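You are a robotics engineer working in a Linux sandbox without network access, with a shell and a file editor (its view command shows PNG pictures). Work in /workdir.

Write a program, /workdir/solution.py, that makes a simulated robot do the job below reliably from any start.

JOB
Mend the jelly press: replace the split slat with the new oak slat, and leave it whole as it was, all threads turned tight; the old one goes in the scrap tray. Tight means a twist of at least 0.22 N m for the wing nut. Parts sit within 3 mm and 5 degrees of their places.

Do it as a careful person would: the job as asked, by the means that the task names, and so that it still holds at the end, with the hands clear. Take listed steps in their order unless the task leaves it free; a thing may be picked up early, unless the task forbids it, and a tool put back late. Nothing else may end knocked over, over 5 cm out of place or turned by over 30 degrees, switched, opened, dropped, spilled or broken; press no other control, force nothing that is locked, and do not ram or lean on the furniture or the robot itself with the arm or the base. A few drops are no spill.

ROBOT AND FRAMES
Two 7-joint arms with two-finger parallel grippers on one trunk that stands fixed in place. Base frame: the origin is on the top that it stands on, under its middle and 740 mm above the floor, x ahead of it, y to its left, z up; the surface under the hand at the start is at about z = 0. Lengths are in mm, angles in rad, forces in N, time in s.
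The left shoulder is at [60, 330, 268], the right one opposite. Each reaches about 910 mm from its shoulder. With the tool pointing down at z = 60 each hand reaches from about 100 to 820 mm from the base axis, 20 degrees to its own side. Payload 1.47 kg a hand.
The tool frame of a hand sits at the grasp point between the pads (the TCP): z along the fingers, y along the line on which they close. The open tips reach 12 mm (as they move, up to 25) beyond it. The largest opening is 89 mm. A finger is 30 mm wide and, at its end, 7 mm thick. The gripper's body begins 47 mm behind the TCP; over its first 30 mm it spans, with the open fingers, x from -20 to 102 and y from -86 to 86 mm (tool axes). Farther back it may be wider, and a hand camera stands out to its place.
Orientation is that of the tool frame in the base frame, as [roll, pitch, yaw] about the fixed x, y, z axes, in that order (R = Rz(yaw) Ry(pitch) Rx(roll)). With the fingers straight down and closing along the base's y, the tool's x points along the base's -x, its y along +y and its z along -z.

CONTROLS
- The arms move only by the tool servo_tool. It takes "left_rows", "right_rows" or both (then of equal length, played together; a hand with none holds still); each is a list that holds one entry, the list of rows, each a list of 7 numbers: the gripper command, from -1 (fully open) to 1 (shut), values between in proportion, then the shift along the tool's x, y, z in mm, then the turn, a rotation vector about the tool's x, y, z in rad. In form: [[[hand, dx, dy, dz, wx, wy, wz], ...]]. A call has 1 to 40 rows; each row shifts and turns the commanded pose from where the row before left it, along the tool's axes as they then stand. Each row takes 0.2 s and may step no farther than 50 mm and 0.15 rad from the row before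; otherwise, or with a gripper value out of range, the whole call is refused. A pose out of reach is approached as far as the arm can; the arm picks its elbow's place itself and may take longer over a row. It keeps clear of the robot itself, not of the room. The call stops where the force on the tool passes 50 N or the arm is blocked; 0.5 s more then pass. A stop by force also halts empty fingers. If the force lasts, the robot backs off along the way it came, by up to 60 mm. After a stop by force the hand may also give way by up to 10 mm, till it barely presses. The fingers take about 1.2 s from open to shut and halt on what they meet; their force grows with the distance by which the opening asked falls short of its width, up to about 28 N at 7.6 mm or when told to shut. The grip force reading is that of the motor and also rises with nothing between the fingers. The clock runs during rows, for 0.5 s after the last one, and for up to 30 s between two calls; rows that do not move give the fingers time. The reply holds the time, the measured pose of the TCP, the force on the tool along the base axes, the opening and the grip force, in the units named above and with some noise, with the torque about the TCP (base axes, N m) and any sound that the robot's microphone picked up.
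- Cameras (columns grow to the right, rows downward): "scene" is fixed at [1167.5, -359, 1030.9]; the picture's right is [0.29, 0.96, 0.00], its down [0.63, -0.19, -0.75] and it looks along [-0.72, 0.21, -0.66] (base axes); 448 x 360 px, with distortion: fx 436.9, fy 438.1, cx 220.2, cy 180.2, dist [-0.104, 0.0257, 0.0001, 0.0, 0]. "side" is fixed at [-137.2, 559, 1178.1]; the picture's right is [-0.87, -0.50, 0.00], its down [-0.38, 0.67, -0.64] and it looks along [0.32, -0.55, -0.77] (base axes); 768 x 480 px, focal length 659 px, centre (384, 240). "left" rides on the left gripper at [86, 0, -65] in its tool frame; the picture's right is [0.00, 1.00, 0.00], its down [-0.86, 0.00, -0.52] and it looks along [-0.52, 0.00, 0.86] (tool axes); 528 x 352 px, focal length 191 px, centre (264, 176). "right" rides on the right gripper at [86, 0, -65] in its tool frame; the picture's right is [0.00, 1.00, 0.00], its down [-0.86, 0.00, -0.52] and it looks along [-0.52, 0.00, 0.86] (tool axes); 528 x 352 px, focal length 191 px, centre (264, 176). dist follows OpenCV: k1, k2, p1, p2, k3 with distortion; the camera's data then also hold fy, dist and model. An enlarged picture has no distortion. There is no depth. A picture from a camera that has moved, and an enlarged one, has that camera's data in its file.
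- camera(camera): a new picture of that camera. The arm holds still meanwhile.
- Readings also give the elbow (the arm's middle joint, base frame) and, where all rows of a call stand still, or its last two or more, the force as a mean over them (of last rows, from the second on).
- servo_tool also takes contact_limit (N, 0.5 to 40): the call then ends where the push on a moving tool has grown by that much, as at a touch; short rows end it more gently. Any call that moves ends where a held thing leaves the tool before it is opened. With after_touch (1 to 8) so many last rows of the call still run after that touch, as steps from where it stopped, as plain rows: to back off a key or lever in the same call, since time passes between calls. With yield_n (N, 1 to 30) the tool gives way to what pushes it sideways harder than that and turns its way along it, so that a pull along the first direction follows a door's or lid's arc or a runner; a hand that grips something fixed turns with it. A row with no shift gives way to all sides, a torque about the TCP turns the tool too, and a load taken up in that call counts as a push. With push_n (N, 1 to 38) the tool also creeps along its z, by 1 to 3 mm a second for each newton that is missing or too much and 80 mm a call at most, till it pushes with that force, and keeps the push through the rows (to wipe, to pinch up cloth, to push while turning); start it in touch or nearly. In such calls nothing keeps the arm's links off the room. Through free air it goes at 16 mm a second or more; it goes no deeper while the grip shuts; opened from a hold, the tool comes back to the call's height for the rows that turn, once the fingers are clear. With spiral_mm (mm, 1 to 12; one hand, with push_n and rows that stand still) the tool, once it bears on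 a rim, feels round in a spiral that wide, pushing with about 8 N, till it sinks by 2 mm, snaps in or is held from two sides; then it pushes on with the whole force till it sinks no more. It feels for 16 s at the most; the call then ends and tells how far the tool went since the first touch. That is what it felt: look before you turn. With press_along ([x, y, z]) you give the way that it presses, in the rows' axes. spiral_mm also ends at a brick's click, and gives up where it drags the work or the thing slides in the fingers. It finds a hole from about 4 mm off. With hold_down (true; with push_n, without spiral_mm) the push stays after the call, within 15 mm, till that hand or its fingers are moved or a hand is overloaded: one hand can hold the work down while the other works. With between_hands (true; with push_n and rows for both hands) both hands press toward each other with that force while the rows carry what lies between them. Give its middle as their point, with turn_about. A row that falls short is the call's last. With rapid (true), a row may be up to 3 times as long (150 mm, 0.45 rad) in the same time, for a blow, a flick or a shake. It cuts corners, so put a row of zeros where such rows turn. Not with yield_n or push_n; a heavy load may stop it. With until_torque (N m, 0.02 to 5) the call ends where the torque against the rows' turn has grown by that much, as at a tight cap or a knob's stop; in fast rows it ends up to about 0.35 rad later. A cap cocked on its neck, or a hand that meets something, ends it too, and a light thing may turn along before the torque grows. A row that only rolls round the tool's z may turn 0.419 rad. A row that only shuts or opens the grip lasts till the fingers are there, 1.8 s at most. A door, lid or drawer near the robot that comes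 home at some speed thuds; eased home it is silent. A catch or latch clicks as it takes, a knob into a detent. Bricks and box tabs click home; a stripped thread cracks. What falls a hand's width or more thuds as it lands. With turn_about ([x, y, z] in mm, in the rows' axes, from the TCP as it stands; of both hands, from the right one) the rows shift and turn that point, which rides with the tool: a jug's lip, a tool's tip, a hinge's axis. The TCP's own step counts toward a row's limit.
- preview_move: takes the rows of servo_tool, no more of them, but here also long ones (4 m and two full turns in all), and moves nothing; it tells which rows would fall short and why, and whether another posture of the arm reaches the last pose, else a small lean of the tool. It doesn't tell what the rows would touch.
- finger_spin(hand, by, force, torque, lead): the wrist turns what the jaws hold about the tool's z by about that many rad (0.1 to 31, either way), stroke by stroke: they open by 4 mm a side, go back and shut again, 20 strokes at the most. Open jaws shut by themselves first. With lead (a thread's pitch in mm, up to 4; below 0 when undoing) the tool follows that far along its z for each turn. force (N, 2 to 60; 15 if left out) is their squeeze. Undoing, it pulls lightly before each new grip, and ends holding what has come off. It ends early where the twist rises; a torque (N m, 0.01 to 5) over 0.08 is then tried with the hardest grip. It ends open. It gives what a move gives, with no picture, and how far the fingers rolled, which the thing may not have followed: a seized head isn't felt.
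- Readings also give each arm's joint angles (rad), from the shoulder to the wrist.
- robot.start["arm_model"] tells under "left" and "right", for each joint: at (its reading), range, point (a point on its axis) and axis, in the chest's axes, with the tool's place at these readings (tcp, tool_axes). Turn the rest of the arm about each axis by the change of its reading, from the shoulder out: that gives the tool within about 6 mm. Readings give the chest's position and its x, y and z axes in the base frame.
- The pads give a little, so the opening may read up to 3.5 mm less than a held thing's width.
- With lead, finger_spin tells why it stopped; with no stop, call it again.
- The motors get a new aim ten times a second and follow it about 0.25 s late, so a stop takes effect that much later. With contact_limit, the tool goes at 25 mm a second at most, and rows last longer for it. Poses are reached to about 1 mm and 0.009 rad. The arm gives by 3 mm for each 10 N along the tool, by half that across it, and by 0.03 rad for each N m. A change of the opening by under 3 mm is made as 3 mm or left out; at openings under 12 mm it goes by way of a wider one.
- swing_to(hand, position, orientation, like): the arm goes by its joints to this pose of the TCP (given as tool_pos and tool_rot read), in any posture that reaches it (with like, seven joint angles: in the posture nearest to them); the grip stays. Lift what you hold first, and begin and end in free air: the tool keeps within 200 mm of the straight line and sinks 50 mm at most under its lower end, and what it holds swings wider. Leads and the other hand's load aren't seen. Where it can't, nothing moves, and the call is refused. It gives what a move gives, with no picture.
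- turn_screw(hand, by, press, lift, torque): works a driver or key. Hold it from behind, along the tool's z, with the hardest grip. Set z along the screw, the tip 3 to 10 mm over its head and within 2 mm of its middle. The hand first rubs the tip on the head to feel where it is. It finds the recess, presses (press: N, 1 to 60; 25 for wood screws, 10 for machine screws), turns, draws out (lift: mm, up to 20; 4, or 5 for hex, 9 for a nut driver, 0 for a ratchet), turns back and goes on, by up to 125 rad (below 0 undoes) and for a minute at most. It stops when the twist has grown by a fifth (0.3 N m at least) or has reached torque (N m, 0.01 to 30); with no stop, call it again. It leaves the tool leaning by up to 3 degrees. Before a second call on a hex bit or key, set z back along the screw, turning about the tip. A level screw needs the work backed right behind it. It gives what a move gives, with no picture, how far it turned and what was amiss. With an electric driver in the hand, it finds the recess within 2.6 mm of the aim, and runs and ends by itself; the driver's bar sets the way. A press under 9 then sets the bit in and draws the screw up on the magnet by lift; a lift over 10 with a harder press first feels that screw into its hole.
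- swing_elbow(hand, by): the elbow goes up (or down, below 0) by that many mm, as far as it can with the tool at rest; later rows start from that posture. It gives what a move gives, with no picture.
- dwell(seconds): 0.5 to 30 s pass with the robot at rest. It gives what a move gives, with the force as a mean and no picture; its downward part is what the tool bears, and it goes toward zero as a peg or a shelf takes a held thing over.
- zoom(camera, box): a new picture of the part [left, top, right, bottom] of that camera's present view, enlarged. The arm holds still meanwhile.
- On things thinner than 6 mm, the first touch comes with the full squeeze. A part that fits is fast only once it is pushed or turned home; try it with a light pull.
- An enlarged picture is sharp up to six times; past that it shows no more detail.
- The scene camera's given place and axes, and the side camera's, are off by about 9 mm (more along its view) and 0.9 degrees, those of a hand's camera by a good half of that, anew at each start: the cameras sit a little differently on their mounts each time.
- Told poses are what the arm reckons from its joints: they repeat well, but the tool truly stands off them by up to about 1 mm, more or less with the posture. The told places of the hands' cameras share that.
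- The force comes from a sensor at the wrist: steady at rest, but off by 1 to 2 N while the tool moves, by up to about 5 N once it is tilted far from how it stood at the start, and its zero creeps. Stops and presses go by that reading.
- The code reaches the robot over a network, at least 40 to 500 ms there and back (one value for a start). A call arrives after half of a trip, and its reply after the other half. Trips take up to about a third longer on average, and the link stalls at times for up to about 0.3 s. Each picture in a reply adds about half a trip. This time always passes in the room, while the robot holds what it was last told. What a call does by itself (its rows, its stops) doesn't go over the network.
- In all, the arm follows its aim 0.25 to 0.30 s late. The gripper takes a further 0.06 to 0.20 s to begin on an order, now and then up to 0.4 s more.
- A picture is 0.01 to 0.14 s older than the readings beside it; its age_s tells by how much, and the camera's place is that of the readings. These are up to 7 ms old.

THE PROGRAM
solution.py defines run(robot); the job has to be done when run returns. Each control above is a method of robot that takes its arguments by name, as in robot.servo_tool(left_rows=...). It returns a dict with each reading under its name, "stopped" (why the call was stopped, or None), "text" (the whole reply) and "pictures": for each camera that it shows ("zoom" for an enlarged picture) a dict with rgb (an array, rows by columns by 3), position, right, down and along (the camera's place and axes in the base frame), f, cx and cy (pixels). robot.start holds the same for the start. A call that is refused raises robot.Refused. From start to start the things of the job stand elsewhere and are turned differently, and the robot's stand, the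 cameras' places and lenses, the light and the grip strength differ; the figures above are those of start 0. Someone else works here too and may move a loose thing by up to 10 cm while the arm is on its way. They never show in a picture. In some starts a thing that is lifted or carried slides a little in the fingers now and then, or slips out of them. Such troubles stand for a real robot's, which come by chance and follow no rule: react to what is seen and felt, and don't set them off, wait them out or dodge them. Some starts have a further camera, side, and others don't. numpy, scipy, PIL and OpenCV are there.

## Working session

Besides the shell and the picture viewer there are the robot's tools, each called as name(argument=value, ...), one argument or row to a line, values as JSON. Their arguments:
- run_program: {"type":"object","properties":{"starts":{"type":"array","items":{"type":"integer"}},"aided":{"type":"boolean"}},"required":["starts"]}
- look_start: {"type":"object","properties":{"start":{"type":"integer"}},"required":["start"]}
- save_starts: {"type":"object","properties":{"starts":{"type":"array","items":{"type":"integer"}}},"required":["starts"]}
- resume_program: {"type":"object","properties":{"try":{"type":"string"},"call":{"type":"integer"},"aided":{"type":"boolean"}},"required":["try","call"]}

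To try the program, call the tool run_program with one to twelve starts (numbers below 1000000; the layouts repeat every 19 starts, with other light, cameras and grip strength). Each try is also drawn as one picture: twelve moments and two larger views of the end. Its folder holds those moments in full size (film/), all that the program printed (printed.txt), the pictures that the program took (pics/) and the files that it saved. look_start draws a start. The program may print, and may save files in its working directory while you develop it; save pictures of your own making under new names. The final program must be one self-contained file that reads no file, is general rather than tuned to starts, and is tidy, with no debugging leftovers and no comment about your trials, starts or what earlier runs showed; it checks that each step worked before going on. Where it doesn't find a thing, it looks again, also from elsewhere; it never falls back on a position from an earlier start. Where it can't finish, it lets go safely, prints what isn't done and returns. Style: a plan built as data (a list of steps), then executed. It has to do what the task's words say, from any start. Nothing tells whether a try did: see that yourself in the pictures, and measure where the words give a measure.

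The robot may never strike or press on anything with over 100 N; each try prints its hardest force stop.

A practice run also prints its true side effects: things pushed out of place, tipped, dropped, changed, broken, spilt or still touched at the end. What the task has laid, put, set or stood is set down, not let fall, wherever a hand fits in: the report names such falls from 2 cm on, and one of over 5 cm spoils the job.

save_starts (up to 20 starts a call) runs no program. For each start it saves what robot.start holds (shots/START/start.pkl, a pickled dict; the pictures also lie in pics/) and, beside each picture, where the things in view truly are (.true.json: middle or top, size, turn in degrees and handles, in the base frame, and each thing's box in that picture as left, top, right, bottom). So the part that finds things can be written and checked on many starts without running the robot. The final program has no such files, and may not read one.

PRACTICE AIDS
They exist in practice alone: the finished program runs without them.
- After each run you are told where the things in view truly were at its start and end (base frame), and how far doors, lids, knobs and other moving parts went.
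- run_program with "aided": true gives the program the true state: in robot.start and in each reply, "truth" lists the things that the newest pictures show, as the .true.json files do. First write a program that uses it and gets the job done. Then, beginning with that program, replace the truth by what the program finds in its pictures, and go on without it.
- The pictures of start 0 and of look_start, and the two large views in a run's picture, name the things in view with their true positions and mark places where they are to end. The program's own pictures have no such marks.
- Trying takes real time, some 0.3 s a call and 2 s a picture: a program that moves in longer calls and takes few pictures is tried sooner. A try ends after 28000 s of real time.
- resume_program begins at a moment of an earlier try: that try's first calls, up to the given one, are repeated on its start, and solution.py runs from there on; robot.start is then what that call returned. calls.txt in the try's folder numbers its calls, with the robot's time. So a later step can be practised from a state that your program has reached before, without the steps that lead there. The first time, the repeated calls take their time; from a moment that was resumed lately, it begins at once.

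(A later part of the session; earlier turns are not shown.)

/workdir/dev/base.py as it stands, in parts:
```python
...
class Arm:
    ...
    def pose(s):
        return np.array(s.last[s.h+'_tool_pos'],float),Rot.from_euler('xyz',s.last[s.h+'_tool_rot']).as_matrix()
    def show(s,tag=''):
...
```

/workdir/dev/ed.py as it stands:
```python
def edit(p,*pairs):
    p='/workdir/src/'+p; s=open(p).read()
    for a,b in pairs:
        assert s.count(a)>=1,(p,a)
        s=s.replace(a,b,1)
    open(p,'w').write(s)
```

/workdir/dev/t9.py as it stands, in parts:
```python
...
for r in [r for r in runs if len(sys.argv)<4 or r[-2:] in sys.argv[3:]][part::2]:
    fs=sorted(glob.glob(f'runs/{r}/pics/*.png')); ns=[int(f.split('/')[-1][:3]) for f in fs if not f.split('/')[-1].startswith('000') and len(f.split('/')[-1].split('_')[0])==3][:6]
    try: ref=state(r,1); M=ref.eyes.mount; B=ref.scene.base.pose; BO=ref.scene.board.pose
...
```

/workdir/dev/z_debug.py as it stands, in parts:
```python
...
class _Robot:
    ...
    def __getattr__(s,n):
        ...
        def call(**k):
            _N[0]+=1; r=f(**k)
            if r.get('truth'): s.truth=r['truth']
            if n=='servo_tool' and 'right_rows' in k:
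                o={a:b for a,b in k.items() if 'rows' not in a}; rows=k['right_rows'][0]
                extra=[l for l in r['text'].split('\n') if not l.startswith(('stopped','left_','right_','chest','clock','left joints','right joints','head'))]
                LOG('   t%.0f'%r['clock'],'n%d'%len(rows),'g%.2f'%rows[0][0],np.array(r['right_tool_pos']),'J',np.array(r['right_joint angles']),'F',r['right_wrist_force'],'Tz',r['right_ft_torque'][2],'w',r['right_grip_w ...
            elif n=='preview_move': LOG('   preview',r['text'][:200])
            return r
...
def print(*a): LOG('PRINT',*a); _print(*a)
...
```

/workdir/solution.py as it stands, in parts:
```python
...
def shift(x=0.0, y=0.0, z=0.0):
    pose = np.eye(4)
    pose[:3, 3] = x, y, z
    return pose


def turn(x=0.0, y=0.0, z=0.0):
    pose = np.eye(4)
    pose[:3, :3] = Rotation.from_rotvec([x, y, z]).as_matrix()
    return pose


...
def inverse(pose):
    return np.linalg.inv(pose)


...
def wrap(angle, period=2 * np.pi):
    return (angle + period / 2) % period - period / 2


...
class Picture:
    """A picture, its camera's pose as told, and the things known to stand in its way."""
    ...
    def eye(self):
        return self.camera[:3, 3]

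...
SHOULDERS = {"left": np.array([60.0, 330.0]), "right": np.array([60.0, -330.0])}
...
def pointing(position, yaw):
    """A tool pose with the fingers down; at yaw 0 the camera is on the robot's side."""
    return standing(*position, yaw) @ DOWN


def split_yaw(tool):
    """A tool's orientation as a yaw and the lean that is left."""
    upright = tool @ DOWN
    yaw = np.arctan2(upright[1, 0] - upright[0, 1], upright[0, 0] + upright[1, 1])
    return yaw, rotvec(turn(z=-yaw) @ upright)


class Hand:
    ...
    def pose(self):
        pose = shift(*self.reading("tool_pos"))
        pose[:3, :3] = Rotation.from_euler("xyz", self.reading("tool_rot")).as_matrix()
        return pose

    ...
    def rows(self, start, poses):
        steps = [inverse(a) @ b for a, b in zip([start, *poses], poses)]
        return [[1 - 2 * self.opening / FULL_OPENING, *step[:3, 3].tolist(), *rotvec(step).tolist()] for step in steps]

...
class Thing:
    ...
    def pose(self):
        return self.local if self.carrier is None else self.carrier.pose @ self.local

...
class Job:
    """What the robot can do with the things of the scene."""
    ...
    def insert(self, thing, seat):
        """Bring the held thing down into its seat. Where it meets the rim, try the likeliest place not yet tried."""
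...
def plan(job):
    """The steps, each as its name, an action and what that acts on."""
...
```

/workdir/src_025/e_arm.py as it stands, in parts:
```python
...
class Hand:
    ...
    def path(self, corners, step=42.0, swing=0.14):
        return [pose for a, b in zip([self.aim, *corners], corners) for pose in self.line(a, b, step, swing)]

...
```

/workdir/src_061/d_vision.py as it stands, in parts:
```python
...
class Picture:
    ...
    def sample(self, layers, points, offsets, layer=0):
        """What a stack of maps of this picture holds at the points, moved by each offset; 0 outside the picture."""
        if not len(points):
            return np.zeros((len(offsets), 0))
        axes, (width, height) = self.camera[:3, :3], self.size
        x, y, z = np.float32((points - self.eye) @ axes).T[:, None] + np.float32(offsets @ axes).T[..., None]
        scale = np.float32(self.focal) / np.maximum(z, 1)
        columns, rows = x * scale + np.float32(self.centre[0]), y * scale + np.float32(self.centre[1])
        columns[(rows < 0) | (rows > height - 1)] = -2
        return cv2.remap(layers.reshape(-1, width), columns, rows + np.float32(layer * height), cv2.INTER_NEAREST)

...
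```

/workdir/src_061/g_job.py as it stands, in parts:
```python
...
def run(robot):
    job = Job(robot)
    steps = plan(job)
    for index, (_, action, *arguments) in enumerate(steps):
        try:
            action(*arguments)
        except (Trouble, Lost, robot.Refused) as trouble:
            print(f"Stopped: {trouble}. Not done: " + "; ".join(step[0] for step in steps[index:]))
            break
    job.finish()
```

```bash
cd /workdir && cat src/a_head.py src/b_shape.py src/c_parts.py; ls dev
```

```text
"""Mend the jelly press: take it apart, swap the split slat for the new one, build it up again.

The right arm does the work. Parts are found by fitting their edges to pictures from the hand
camera, whose mount is first calibrated on the press. Lengths are in mm, angles in rad.
"""
import contextlib
import copy
import functools
import itertools
from collections import namedtuple

import cv2
import numpy as np
from scipy.optimize import least_squares
from scipy.spatial import cKDTree
from scipy.spatial.transform import Rotation

deg = np.radians
UP = np.array([0.0, 0.0, 1.0])


class Trouble(Exception):
    """A step did not go as planned."""


class Dropped(Trouble):
    """The held thing has left the fingers."""


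class Lost(Exception):
    """A thing is nowhere to be seen, so trying again is of no use."""


# ---------------------------------------------------------------- poses (4 x 4 matrices)

def shift(x=0.0, y=0.0, z=0.0):
    pose = np.eye(4)
    pose[:3, 3] = x, y, z
    return pose


def turn(x=0.0, y=0.0, z=0.0):
    pose = np.eye(4)
    pose[:3, :3] = Rotation.from_rotvec([x, y, z]).as_matrix()
    return pose


def standing(x, y, z, yaw=0.0):
    return shift(x, y, z) @ turn(z=yaw)


def raised(pose, height):
    return shift(z=height) @ pose


def inverse(pose):
    return np.linalg.inv(pose)


def moved(pose, points):
    return np.asarray(points, float) @ pose[:3, :3].T + pose[:3, 3]


def rotvec(pose):
    return Rotation.from_matrix(pose[:3, :3]).as_rotvec()


def yaw_of(pose):
    return np.arctan2(pose[1, 0], pose[0, 0])


def tilt_of(pose):
    return np.arccos(np.clip(pose[2, 2], -1, 1))


def angle_between(first, second):
    return np.linalg.norm(rotvec(inverse(first) @ second))


def wrap(angle, period=2 * np.pi):
    return (angle + period / 2) % period - period / 2


def unit(vectors):
    return vectors / np.maximum(np.linalg.norm(vectors, axis=-1, keepdims=True), 1e-12)


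def facing_right(pose):
    """An upright pose, given half a turn where that brings its x nearer to the robot's right."""
    return standing(*pose[:3, 3], wrap(yaw_of(pose) + np.pi / 2, np.pi) - np.pi / 2)


def span(first, second):
    """Level distance between two poses."""
    return np.linalg.norm(first[:2, 3] - second[:2, 3])


# ---------------------------------------------------------------- shapes
# A solid is a closed stack of rings of points, shaped (rings, points, 3).

def lathe(*profile, sides=36, x=0.0):
    """The solid swept by a closed (radius, height) profile about an upright axis."""
    angle = (np.arange(sides) + 0.5) * 2 * np.pi / sides
    return np.array([np.c_[x + r * np.cos(angle), r * np.sin(angle), np.full(sides, z)]
                     for r, z in profile])


def rod(radius, low, high, sides=24, x=0.0):
    return lathe((0, low), (radius, low), (radius, high), (0, high), sides=sides, x=x)


def loft(*layers):
    """The solid through (outline, height) layers, from the bottom up."""
    rings = [np.c_[outline, np.full(len(outline), z)] for outline, z in layers]
    caps = [np.tile(ring.mean(0), (len(ring), 1)) for ring in (rings[0], rings[-1])]
    return np.array([caps[0], *rings, caps[1]])


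def oblong(half_x, half_y, x=0.0, y=0.0):
    return np.array([[1, -1], [1, 1], [-1, 1], [-1, -1]]) * [half_x, half_y] + [x, y]


def block(half_x, half_y, low, high, x=0.0, y=0.0):
    outline = oblong(half_x, half_y, x, y)
    return loft((outline, low), (outline, high))


def rounded(half_x, half_y, radius, z):
    """One ring: an oblong with round corners."""
    ring = [[cx + radius * np.cos(a), cy + radius * np.sin(a), z]
            for k, (cx, cy) in enumerate(oblong(half_x - radius, half_y - radius))
            for a in (k - 1 + np.linspace(0, 1, 5)) * np.pi / 2]
    return np.array(ring)


class Shape:
    """A thing's triangles, and points along those of its edges that can show in a picture.

    The plain solids hide what lies behind them, but their own edges are not looked for.
    """

    def __init__(self, solids, plain=(), spacing=3.0):
        triangles, edges = [], [np.empty((0, 12))]
        for index, rings in enumerate([*solids, *plain]):
            beside, above = np.roll(rings, -1, 1), np.roll(rings, -1, 0)
            across = np.roll(beside, -1, 0)
            normal = unit(np.cross(across - rings, above - beside))
            triangles += [np.stack(corners, 2).reshape(-1, 3, 3)
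                          for corners in ((rings, beside, across), (rings, across, above))]
            if index < len(solids):
                edges += [np.concatenate([rings, end, normal, np.roll(normal, 1, axis)], 2).reshape(-1, 12)
                          for end, axis in ((beside, 0), (above, 1))]
        triangles = np.concatenate(triangles)
        area = np.cross(triangles[:, 1] - triangles[:, 0], triangles[:, 2] - triangles[:, 0])
        self.triangles = triangles[np.linalg.norm(area, axis=1) > 1e-6]
        start, end, left, right = np.split(np.concatenate(edges), 4, axis=1)
        length = np.linalg.norm(end - start, axis=1)
        bend = np.sum(left * right, 1)
        real = (length > 0.3) & (bend < 0.9995) & (np.linalg.norm(left, axis=1) * np.linalg.norm(right, axis=1) > 0.5)
        count = np.where(real, np.maximum(1, np.round(length / spacing)), 0).astype(int)
        edge = np.repeat(np.arange(len(count)), count)
        share = (np.arange(len(edge)) - (np.cumsum(count) - count)[edge] + 0.5) / count[edge]
        self.points = start[edge] + (end - start)[edge] * share[:, None]
        self.along = unit(end - start)[edge]
        self.left, self.right, self.sharp = left[edge], right[edge], bend[edge] < 0.87

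    @classmethod
    def joined(cls, carrier, riders):
        """One rigid shape made of a carrier and its (shape, pose) riders. The skin is that of the carrier alone."""
        whole, members = cls.__new__(cls), [(carrier, np.eye(4)), *riders]
        whole.skin = carrier.skin
        for name in ("triangles", "points"):
            setattr(whole, name, np.concatenate([moved(pose, getattr(s, name)) for s, pose in members]))
        for name in ("along", "left", "right"):
            setattr(whole, name, np.concatenate([getattr(s, name) @ pose[:3, :3].T for s, pose in members]))
        whole.sharp = np.concatenate([shape.sharp for shape, _ in members])
        return whole

    @property
    def middle(self):
        return (self.points.min(0) + self.points.max(0)) / 2

    def resting(self, attitude):
        """The pose in which it lies on the ground over the origin, turned like attitude."""
        pose = turn(*rotvec(attitude)) @ shift(*-self.middle)
        return raised(pose, -moved(pose, self.triangles)[..., 2].min())

    def around(self, point, radius):
        """The same shape, with only those edge points that lie near the point."""
        part, near = copy.copy(self), np.linalg.norm(self.points - point, axis=1) < radius
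        for name in ("points", "along", "left", "right", "sharp"):
            setattr(part, name, getattr(self, name)[near])
        return part

    def facing(self, eye):
        """Which edge points lie on an outline or a crease, seen from eye (in the shape's frame)."""
        sight = unit(eye - self.points)
        left, right = np.sum(self.left * sight, 1), np.sum(self.right * sight, 1)
        end_on = np.abs(np.sum(self.along * sight, 1)) > 0.97
        return ((left * right < 0) | (self.sharp & (left > 0) & (right > 0))) & ~end_on

    @functools.lru_cache(64)
    def skin(self, count=300):
        """Points spread evenly over the surface."""
        a, b, c = self.triangles.transpose(1, 0, 2)
        area = np.cumsum(np.linalg.norm(np.cross(b - a, c - a), axis=1))
        pick = np.searchsorted(area, (np.arange(count) + 0.5) * area[-1] / count)
        weights = np.random.default_rng(0).dirichlet(np.ones(3), count)
        return np.einsum("nk,nki->ni", weights, self.triangles[pick])


def in_sight(points, eye, things):
    """Which of the points none of the (shape, pose) things hides from eye."""
    rays = points - eye
    rays = (rays * (1 - 0.8 / np.linalg.norm(rays, axis=1, keepdims=True))).T.astype(np.float32)
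    clear = np.ones(len(points), bool)
    for shape, pose in things:
        corners = moved(pose, shape.triangles) - eye
        corners = corners[np.linalg.det(corners) < -1.0]
        for first in range(0, len(corners), 200):
            weights = np.linalg.inv(corners[first:first + 200]).transpose(2, 0, 1).astype(np.float32) @ rays[:, clear]
            clear[clear] = ~((weights.min(0) > -1e-5) & (weights.sum(0) > 1)).any(0)
    return clear


# ---------------------------------------------------------------- the parts
# Each part's origin is the middle of its underside; its x runs along its length.

BOARD_HALF = np.array([325.0, 125.0])
BOARD_TOP = 12.0
TRAY_FLOOR = 4.0
POST_X = 87.0
THREAD_PITCH = 1.25
THREAD_LENGTH = 8.0
PAD = 16.0
DOWN = np.diag([-1.0, 1.0, -1.0, 1.0])


def decagon(*profile):
    """Like lathe, with ten flat sides at the profile's radii."""
    corners = [(radius / np.cos(np.pi / 10), z) for radius, z in profile]
    return moved(turn(z=np.pi / 10), lathe(*corners, sides=10))


def base_shape():
    half = np.array([[105, -28.5], [105, 28.5], [58.5, 72], [-58.5, 72]])
    plate = np.vstack([half, -half])
    solids = [loft((plate, 0), (plate, 16)),
              lathe((66, 16), (69, 16), (69, 28), (66, 28)),
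              decagon((50.5, 16), (55.4, 16), (55.4, 36), (50.5, 36)),
              decagon((0, 16), (41.6, 16), (41.6, 36), (0, 36))]
    for x in (-POST_X, POST_X):
        solids += [rod(6.9, 16, 167, 16, x), lathe((0, 167), (4, 167), (4, 192), (3.1, 193), (0, 193), x=x)]
    return Shape(solids, [rod(11, 16, 28, 8, x) for x in (-POST_X, POST_X)])


def yoke_shape():
    handle = moved(shift(z=109) @ turn(x=np.pi / 2), rod(3.9, -40, 40, 16))
    boss = lathe((0, 66), (14, 66), (12, 77), (0, 77), sides=24)
    holes = [rod(4.6, 65.9, 66.05, 16, x) for x in (-POST_X, POST_X)]
    bar, knob, plunger, spindle = block(100, 14, 54, 66), rod(9, 100, 116), rod(33, 0, 10, 32), rod(6, 10, 100, 8)
    return Shape([bar, boss, knob, handle, plunger, *holes], [spindle])


def nut_shape():
    outline = np.array([[6.4, 2.5], [18.8, 8.6], [18.8, 19.5], [17.2, 22], [10.9, 22], [6, 11.4]])
    wing = moved(turn(x=np.pi / 2), loft((outline, -2.4), (outline, 2.4)))
    hub = lathe((4.3, 0), (9, 0), (8.05, 12.2), (4.3, 12.2), sides=24)
    return Shape([hub, wing, moved(turn(z=np.pi), wing)], spacing=1.5)


def tray_shape():
    rim = [(59.2, 49.2, 12.6, 24.85), (61.1, 51.1, 14.5, 24.85), (61.1, 51.1, 14.5, 25), (59.2, 49.2, 12.6, 25)]
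    pan = [(0.2, 0.2, 0.1, 0), (57.6, 47.6, 12.5, 0), (59.7, 49.7, 12.5, 24.85), rim[0],
           (56.1, 46.1, 11.5, TRAY_FLOOR), (0.2, 0.2, 0.1, TRAY_FLOOR)]
    return Shape(*([np.array([rounded(*ring) for ring in rings])] for rings in (rim, pan)), spacing=4)


def hand_shape(opening):
    """The gripper with its camera and wrist, in the tool's frame."""
    tip, pad = np.sqrt(55 ** 2 - (opening / 2 - 9) ** 2) - 30, opening / 2
    solids = [block(29, 56, -120, -45, x=8), block(18, 30, -117, -76, x=-35), rod(52, -260, -115, 12),
              block(14, 14, -92, -69, x=92)]
    for side in (-1, 1):
        solids += [block(15.5, 4, tip - 48, tip + 0.5, y=side * (pad + 3.6)),
                   block(9, 8, tip - 56, tip - 9, y=side * (pad + 8)),
                   loft((oblong(15, 26, y=side * 36), -46), (oblong(15, 12, y=side * (pad + 16)), tip - 33))]
    return Shape([], solids)


@functools.lru_cache
def hand_points(opening, leaning=False):
    """The gripper's corners and points all over it; where it leans, the joints behind it come low as well."""
    shape, joints = hand_shape(opening), Shape([], [rod(120, -290, -205, 12)])
    corners = np.unique(shape.triangles.reshape(-1, 3), axis=0)
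    return np.vstack([corners, shape.skin(1200), joints.skin(500 if leaning else 0)])


def is_red(rgb):
    red, green, blue = np.moveaxis(rgb, -1, 0)
    return (red > 1.5 * green) & (red - green > 3 * (green - blue))


def is_blue(rgb):
    return rgb[..., 2] > 1.2 * rgb[..., 0]


def is_brass(rgb):
    red, green, blue = np.moveaxis(rgb, -1, 0)
    return (blue < 0.5 * green) & (red < 2.2 * green)


def is_oak(rgb):
    red, green, blue = np.moveaxis(rgb, -1, 0)
    return (red > 1.3 * blue) & (green > 1.08 * blue) & (red < 2.2 * green)


def is_grey(rgb):
    red, _, blue = np.moveaxis(rgb, -1, 0)
    return (red < 1.6 * blue + 10) & (blue < 1.35 * red + 5)


# looks: in how many turns about its z it looks the same (0 for all).
# rests: the ways it may come to lie, as tilts about its x after a turn about its z, in degrees.
# grips: the usual one comes first.
Kind = namedtuple("Kind", "shape colour looks rests grips fitting", defaults=[[(0, 0)], (), None])
# pose: the tool's, in the part's frame. opening: to come in with. width: to expect between the pads.
# leans: the degrees by which the tool may lean about its closing line.
# rest, then: a makeshift grip only serves to put the part down in the pose rest, to be taken with the grip then.
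Grip = namedtuple("Grip", "pose opening width leans rest then", defaults=[(0,), np.eye(4), None])
# How far it may be off in the fingers; the height over its seat to aim from; the depth and slack of the seat.
Fitting = namedtuple("Fitting", "play hover depth slack")


def from_above(height, yaw=0.0):
    return standing(0, 0, height, deg(yaw)) @ DOWN


def leaned(grip, lean):
    """The grip with the tool leaning by so many degrees about the line between the pads."""
    return grip._replace(pose=grip.pose @ shift(z=PAD) @ turn(y=deg(lean)) @ shift(z=-PAD))


SLAT_SHAPE = Shape([loft((oblong(11, 4), 0), (oblong(11, 4), 76), (oblong(9.2, 2.2), 80))], spacing=2)
END_FOR_END = shift(z=80) @ turn(y=np.pi)
HOOP_SHAPE = Shape([lathe((54, 0), (57, 0), (57, 17), (40, 17), (40, 12), (51, 12))], spacing=4)
COLLAR_SHAPE = Shape([lathe((36, 0), (39, 0), (39, 7), (45, 7), (45, 10), (52, 35), (49, 35), (42, 10), (36, 10))],
                     spacing=4)
RING_RESTS = [(0, 0), (12, 0), (25, 0), (40, 0)]
ALL_LEANS = (0, 20, 40, 55, 70, 90, 112, 135)

BOARD = Kind(Shape([block(*BOARD_HALF, 0, BOARD_TOP)], spacing=8), is_oak, 2)
BASE = Kind(base_shape(), is_red, 2)
TRAY = Kind(tray_shape(), is_blue, 2)
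HOLDER = Kind(Shape([block(22, 15.8, 0, 16)], spacing=2), is_oak, 2)
SLAT = Kind(SLAT_SHAPE, is_oak, 2, [(0, 0), (90, 0), (90, 90), (72, 0), (108, 0)],
            [Grip(from_above(87), 20, 8, ALL_LEANS), Grip(from_above(80, 90), 33, 22, ALL_LEANS)],
            Fitting((0.5, 0.5, 5, 0.003, 0.003, 0.01), 90, 20, 0.45))
SPLIT_SLAT = SLAT._replace(colour=is_grey)
NUT = Kind(nut_shape(), is_brass, 2, [(0, 0), (55, 0), (95, 14), (95, -14), (118, 0), (150, 0), (180, 0)],
           [Grip(from_above(28), 32, 16.7, (0, 10, 20)), Grip(from_above(24, 90), 50, 37.3, (55,)),
            Grip(from_above(27.5, 90), 50, 37.3, (0, 20, 40, 94, 115, 135))],
           Fitting((0.05, 0.05, 5, 0.01, 0.01, 0.3), 30, 6, 1.0))
YOKE = Kind(yoke_shape(), is_red, 2, [(0, 0), (20, 90), (39, 90), (86, 0)],
            [Grip(from_above(126, 90), 46, 18, (0, 20, 45))],
            Fitting((3, 3, 5, 0.03, 0.03, 0.3), 42, 26, 1.2))
HOOP = Kind(HOOP_SHAPE, is_red, 0, RING_RESTS,
            [Grip(shift(y=-47.2) @ from_above(30), 38, 19)],
            Fitting((3, 3, 5, 0.05, 0.05, 1e-6), 32, 12, 1.5))
COLLAR = Kind(COLLAR_SHAPE, is_grey, 0, RING_RESTS,
              [Grip(shift(0, -48.5, 38.5) @ turn(x=deg(11)) @ DOWN, 26, 5.3)],
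              Fitting((3, 3, 5, 0.05, 0.05, 1e-6), 28, 7, 1.2))

# Where the parts sit, in the base's frame.
SLAT_SEATS = [turn(z=k * np.pi / 5) @ shift(0, -46, 16) for k in range(10)]
HOOP_SEAT, COLLAR_SEAT, YOKE_SEAT = shift(z=84), shift(z=94), shift(z=113)
NUT_SEATS = [shift(x, 0, 179) for x in (-POST_X, POST_X)]


D.json
base.py
cal0.npz
dims.py
ed.py
ex1.py
ex10.py
ex11.py
ex12.py
ex13.py
ex14.py
ex15.py
ex2.py
ex3.py
ex4.py
ex5.py
ex6.py
ex7.py
ex8.py
ex9.py
fitstat.py
fitstat2.py
h_244.py
h_drop.py
h_grip.py
kin.py
lay_0.pkl
lay_1.pkl
lay_10.pkl
lay_11.pkl
lay_12.pkl
lay_13.pkl
lay_14.pkl
lay_15.pkl
lay_16.pkl
lay_17.pkl
lay_18.pkl
lay_2.pkl
lay_3.pkl
lay_4.pkl
lay_5.pkl
lay_6.pkl
lay_7.pkl
lay_8.pkl
lay_9.pkl
lib.py
lint.py
mont.py
ortho.py
sheet.py
show.sh
steps.sh
t1.py
t10.py
t11.py
t12.py
t13.py
t2.py
t3.py
t4.py
t5.py
t6.py
t7.py
t8.py
t9.py
t_corner.py
t_tray.py
trays.py
z_debug.py
```

```bash
cd /workdir && python - <<'E'
import sys; sys.path.insert(0,'dev')
from ed import edit
edit('d_vision.py',("""        if not len(points):
            return np.zeros((len(offsets), 0))
""","""        if not len(points) or not len(offsets):
            return np.zeros((len(offsets), len(points)))
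"""))
E
./build.sh && diff clean_059.py solution.py; cat dev/t_tray.py; ls runs/061_start248 runs/061_start248/pics
```

```text
419,420c419,420
<         if not len(points):
<             return np.zeros((len(offsets), 0))
---
>         if not len(points) or not len(offsets):
>             return np.zeros((len(offsets), len(points)))
795a796,800
>     def slide(self, way, force):
>         """Move along the level way while pushing down with that force."""
>         self.play([self.aim] * 5 + self.line(self.aim, shift(*way) @ self.aim, 4), push_n=force)
>         self.aim = self.pose
> 
911a917,921
>     @property
>     def back(self):
>         """The x of the board's far edge. The instruction stand and the furniture rise behind it."""
>         return self.board.points[:, 0].max()
> 
963,964c973
<         # The instruction stand and the furniture rise behind the board.
<         behind = self.CORNER[0] + self.CELL * np.arange(self.CELLS[0]) - scene.board.points[:, 0].max() - 15
---
>         behind = self.CORNER[0] + self.CELL * np.arange(self.CELLS[0]) - scene.back - 15
969c978
<     def under(self, points):
---
>     def cells(self, points):
971c980,987
<         return self.heights[cells[..., 0], cells[..., 1]]
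---
>         return cells[..., 0], cells[..., 1]
> 
>     def under(self, points):
>         return self.heights[self.cells(points)]
> 
>     def clearance(self, level):
>         """For each cell, how far the ground stays at that level all round."""
>         return self.CELL * cv2.distanceTransform(np.uint8(np.abs(self.heights - level) < 5), cv2.DIST_L2, 3)
1136c1152
<             spots = spots[taken.query(spots + moved(rest, shape.middle))[0] > 7]
---
>             spots = spots[(taken.query(spots + moved(rest, shape.middle))[0] > 7) & (spots[:, 0] < scene.back + 35)]
1188a1205,1220
>     def seen_in_tray(self, slat):
>         """Look whether the slat hides part of the tray's blue floor. The lettering there is too thin to count."""
>         tray = self.scene.tray
>         pictures = [self.look_at(tray.points, wrist, 200) for wrist in (-1.2, 0.4)]
>         if not self.spot(tray, pictures):
>             return False
>         floor = moved(tray.pose, grid((54, 44), 1) + TRAY_FLOOR * UP)
>         for picture in pictures:
>             seen = picture.shows(picture.project(floor))
>             seen &= in_sight(floor, picture.eye, [*picture.blockers, *self.scene.apart_from(slat, tray)])
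>             hidden = seen & (picture.sample(picture.mask(is_blue), floor, np.zeros((1, 3)))[0] == 0)
>             if cv2.erode(np.uint8(hidden).reshape(109, 89), np.ones((5, 5))).sum() < 200:
>                 return False
>         slat.put(tray.pose @ shift(z=TRAY_FLOOR) @ SLAT_SHAPE.resting(turn(y=np.pi / 2)), tray)
>         return True
> 
1200c1232
<         if thing.carrier is None:
---
>         if thing.carrier is None and not (thing is scene.split_slat and self.seen_in_tray(thing)):
1319a1352,1359
>     def hindrance(self, thing, grip, relief):
>         """By how much the hand lacks room for this grip, and more for each time that it has failed."""
>         tool = thing.pose @ grip.pose
>         points = hand_points(grip.opening, tilt_of(tool @ DOWN) > 0.2)
>         room = min(relief.headroom(moved(tool @ shift(z=-back), points)) for back in (0, 25, 50))
>         tried = sum(span(tool, other) < 15 and angle_between(tool, other) < 0.5 for other in self.misses)
>         return max(0, -1 - room) + 4 * tried + 20 * (not self.hand.reaches(tool))
> 
1330,1332d1369
<             points = hand_points(grip.opening, tilt > 0.2)
<             room = min(relief.headroom(moved(tool @ shift(z=-back), points)) for back in (0, 25, 50))
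<             tried = sum(span(tool, other) < 15 and angle_between(tool, other) < 0.5 for other in self.misses)
1334,1335c1371
<                     + 0.3 * angle_between(grip.pose, thing.grip.pose)
<                     + max(0, -1 - room) + 4 * tried + 20 * (not self.hand.reaches(tool)))
---
>                     + 0.3 * angle_between(grip.pose, thing.grip.pose) + self.hindrance(thing, grip, relief))
1387a1424,1456
>     def hemmed_in(self, thing):
>         """Whether it is a small, low thing that lies where even the best grip is hindered."""
>         if thing.carrier or thing in self.scene.big_parts or np.ptp(thing.points[:, 2]) > 26:
>             return False
>         return all(self.hindrance(thing, grip, self.relief(3, thing)) > 1 for grip in self.grips_for(thing)[:1])
> 
>     def slide_out(self, thing):
>         """Set the shut fingertips lightly on the thing and slide it toward open ground."""
>         hand, relief, points = self.hand, self.relief(0, thing), thing.points
>         top = points[points[:, 2] > points[:, 2].max() - 2].mean(0)
>         clearance = relief.clearance(points[:, 2].min())
>         turned = [turn(z=angle) for angle in np.arange(24) * np.pi / 12]
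> 
>         def openness(way):
>             room = np.minimum(clearance[relief.cells(top + np.outer([0.3, 0.6, 1.0], way))], 45)
>             return room.sum() + 2 * room.min() - abs(hand.distance(shift(*(top + way))) - 420) / 5
> 
>         way = max((moved(spin, [55.0, 0.0, 0.0]) for spin in turned), key=openness)
> 
>         def roominess(tool):
>             room = min(relief.headroom(moved(shift(*way * share) @ tool, hand_points(0))) for share in (0, 0.5, 1))
>             return min(room, 8) - abs(hand.wrist_angle(tool))
> 
>         tool = max((shift(*(top + 24 * UP)) @ spin @ DOWN for spin in turned), key=roominess)
>         hand.grip(0)
>         self.travel(raised(tool, 12))
>         if self.lower(raised(tool, -12), 2):
>             hand.slide(way, 3)
>             thing.put(shift(*way) @ thing.pose)
>         hand.move(raised(hand.aim, 40))
>         hand.grip(thing.grip.opening)
>         self.require(thing)
> 
1388a1458,1459
>         if self.hemmed_in(thing):
>             self.slide_out(thing)
1552,1556c1623
<         fit = self.search_fallen(slat, [self.look_at(scene.tray.points, wrist, 200) for wrist in (-1.2, 0.4)],
<                                  [scene.tray.pose[:3, 3]], slat.pose)
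<         if fit.share > 0.3:
<             scene.settle(slat, fit.pose)
<         if slat.carrier is not scene.tray:
---
>         if not self.seen_in_tray(slat):
import sys,glob,json; sys.path.insert(0,'.')
from solution import *
from PIL import Image
def load(f):
    d=json.load(open(f[:-4]+'.json')); d['rgb']=np.array(Image.open(f).convert('RGB')); return Picture(d,np.eye(4))
def tray_of(p):
    m=cv2.morphologyEx(is_blue(p.rgb).astype(np.uint8),cv2.MORPH_OPEN,np.ones((5,5)))
    n,lab,st,cen=cv2.connectedComponentsWithStats(m); k=1+np.argmax(st[1:,4]); x,y,w,h,_=st[k]
    if x<2 or y<2 or x+w>p.size[0]-2 or y+h>p.size[1]-2: return None
    ray=p.camera[:3,:3]@np.r_[(np.array([x+w/2,y+h/2])-p.centre)/p.focal,1]; c=p.eye+ray*(25-p.eye[2])/ray[2]
    poses=[shift(c[0],c[1],12)@t for t in turns(TRAY.shape.points,4,np.pi)]
    f=best_fit([p],TRAY.shape,scan([p],TRAY.shape,poses,grid(24,4),4),FREE,4)
    return f.pose if f.share>.45 else None
def covered(p,pose):
    floor=moved(pose,grid((54,44),1)+TRAY_FLOOR*UP)
    cov=1-p.sample(p.mask(is_blue),floor,np.zeros((1,3))).reshape(109,89)
    return cov,[cv2.erode(cov,np.ones((k,k)),borderValue=0).sum() for k in (4,5,6)]
tiles=[]
for r in sys.argv[1:]:
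    out=[]
    for f in sorted(glob.glob(f'{r}/pics/*_zoom.png')):
        im=np.array(Image.open(f).convert('RGB')).astype(np.float32)
        if is_blue(im).mean()<0.09: continue
        p=load(f); pose=tray_of(p)
        if pose is None: continue
        cov,a=covered(p,pose); out.append((f[-12:-9],*map(int,a)))
        if len(out)<=4: tiles.append((r[-3:]+' '+f[-12:-9],cov))
        if len(out)>=5: break
    print(r,out,flush=True)
ims=[]
for n,c in tiles:
    im=np.full((125,93),128,np.uint8); im[14:123,2:91]=c*255; cv2.putText(im,n,(2,11),0,.4,255,1); ims.append(im)
while len(ims)%16: ims.append(ims[0]*0)
cv2.imwrite('/tmp/cov.png',np.vstack([np.hstack(ims[i:i+16]) for i in range(0,len(ims),16)]))
runs/061_start248:
calls.txt
film
film.png
pics
printed.txt
solution.py

runs/061_start248/pics:
000_left.json
000_left.png
000_right.json
000_right.png
000_scene.json
000_scene.png
000_side.json
000_side.png
005_right.json
005_right.png
008_right.json
008_right.png
011_zoom.json
011_zoom.png
013_zoom.json
013_zoom.png
016_zoom.json
016_zoom.png
018_zoom.json
018_zoom.png
022_right.json
022_right.png
026_right.json
026_right.png
```

```bash
cd /workdir && cat > dev/t_mock.py <<'E'
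"""Replays the pictures of a run through the first three steps, with an arm that simply follows its rows."""
import sys,glob,json,pickle,time; sys.path.insert(0,'.')
import solution as S
from solution import *
from PIL import Image
def load(f):
    d=json.load(open(f[:-4]+'.json')); d['rgb']=np.array(Image.open(f).convert('RGB')); return d
class R:
    class Refused(Exception): pass
    def __init__(s,run):
        s.files=[f for f in sorted(glob.glob(run+'/pics/*.png')) if '/000_' not in f]
        first=load(run+'/pics/000_right.png'); cam=Picture(first,np.eye(4)).told
        mount=shift(86,0,-65); mount[:3,:3]=Rotation.from_matrix(np.c_[[0,1,0],[-.857,0,-.515],[-.515,0,.857]]).as_matrix()
        s.T={'right':cam@inverse(mount),'left':pointing((339,196,480),0)}; s.w={'right':89,'left':89}
        s.start=s.rep(); s.start['pictures']={'right':first}
    def rep(s):
        r={'stopped':None,'text':''}
        for k,T in s.T.items():
            r[k+'_tool_pos']=T[:3,3]; r[k+'_tool_rot']=Rotation.from_matrix(T[:3,:3]).as_euler('xyz'); r[k+'_grip_width']=s.w[k]
            b=np.arctan2(*(T[:2,3]-SHOULDERS[k])[::-1]); r[k+'_joint angles']=[b,0,0,1.6,0,1.6,wrap(b-split_yaw(T)[0]-np.pi)]
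        return r
    def servo_tool(s,**k):
        for side in s.T:
            for row in k.get(side+'_rows',[[]])[0]: s.T[side]=s.T[side]@shift(*row[1:4])@turn(*row[4:]); s.w[side]=(1-row[0])*44.5
        return s.rep()
    def camera(s,camera): return {'pictures':{camera:load(s.files.pop(0))}}
    def zoom(s,camera,box): return {'pictures':{'zoom':load(s.files.pop(0))}}
for run in sys.argv[1:]:
    t=time.time(); job=Job(R(run))
    for _,a,*args in plan(job)[:3]: a(*args)
    sc=job.scene; print(run,*[np.round(x.pose[:2,3]) for x in (sc.base,sc.tray,sc.new_slat)],'%.0fs'%(time.time()-t),flush=True)
E
python dev/t_mock.py runs/059_start23[6-9] runs/059_start24[0-3]
```

```text
runs/059_start236 [290. 125.] [ 313. -112.] [ 203. -123.] 13s
runs/059_start237 [294. 106.] [ 387. -146.] [ 251. -209.] 11s
runs/059_start238 [228. -81.] [ 334. -352.] [ 222. -376.] 22s
runs/059_start239 [349. -20.] [ 426. -237.] [ 310. -173.] 14s
runs/059_start240 [275.  24.] [ 373. -232.] [ 271. -263.] 15s
runs/059_start241 [315. 101.] [ 369. -230.] [ 275. -271.] 12s
runs/059_start242 [306.  50.] [ 380. -147.] [ 273. -218.] 14s
runs/059_start243 [318.  62.] [ 355. -290.] [ 245. -304.] 13s
```

```bash
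cd /workdir && python - <<'E'
import sys; sys.path.insert(0,'dev')
from ed import edit
edit('g_job.py',("""        except (Trouble, Lost, robot.Refused) as trouble:
            print(f"Stopped""","""        except Exception as trouble:
            print(f"Stopped"""))
E
./build.sh && python dev/lint.py && rm -rf clean_061.py src_061 && cp solution.py clean_062.py && cp -r src src_062 && tail -12 solution.py
```

```text
def run(robot):
    job = Job(robot)
    steps = plan(job)
    for index, (_, action, *arguments) in enumerate(steps):
        try:
            action(*arguments)
        except Exception as trouble:
            print(f"Stopped: {trouble}. Not done: " + "; ".join(step[0] for step in steps[index:]))
            break
    job.finish()
```

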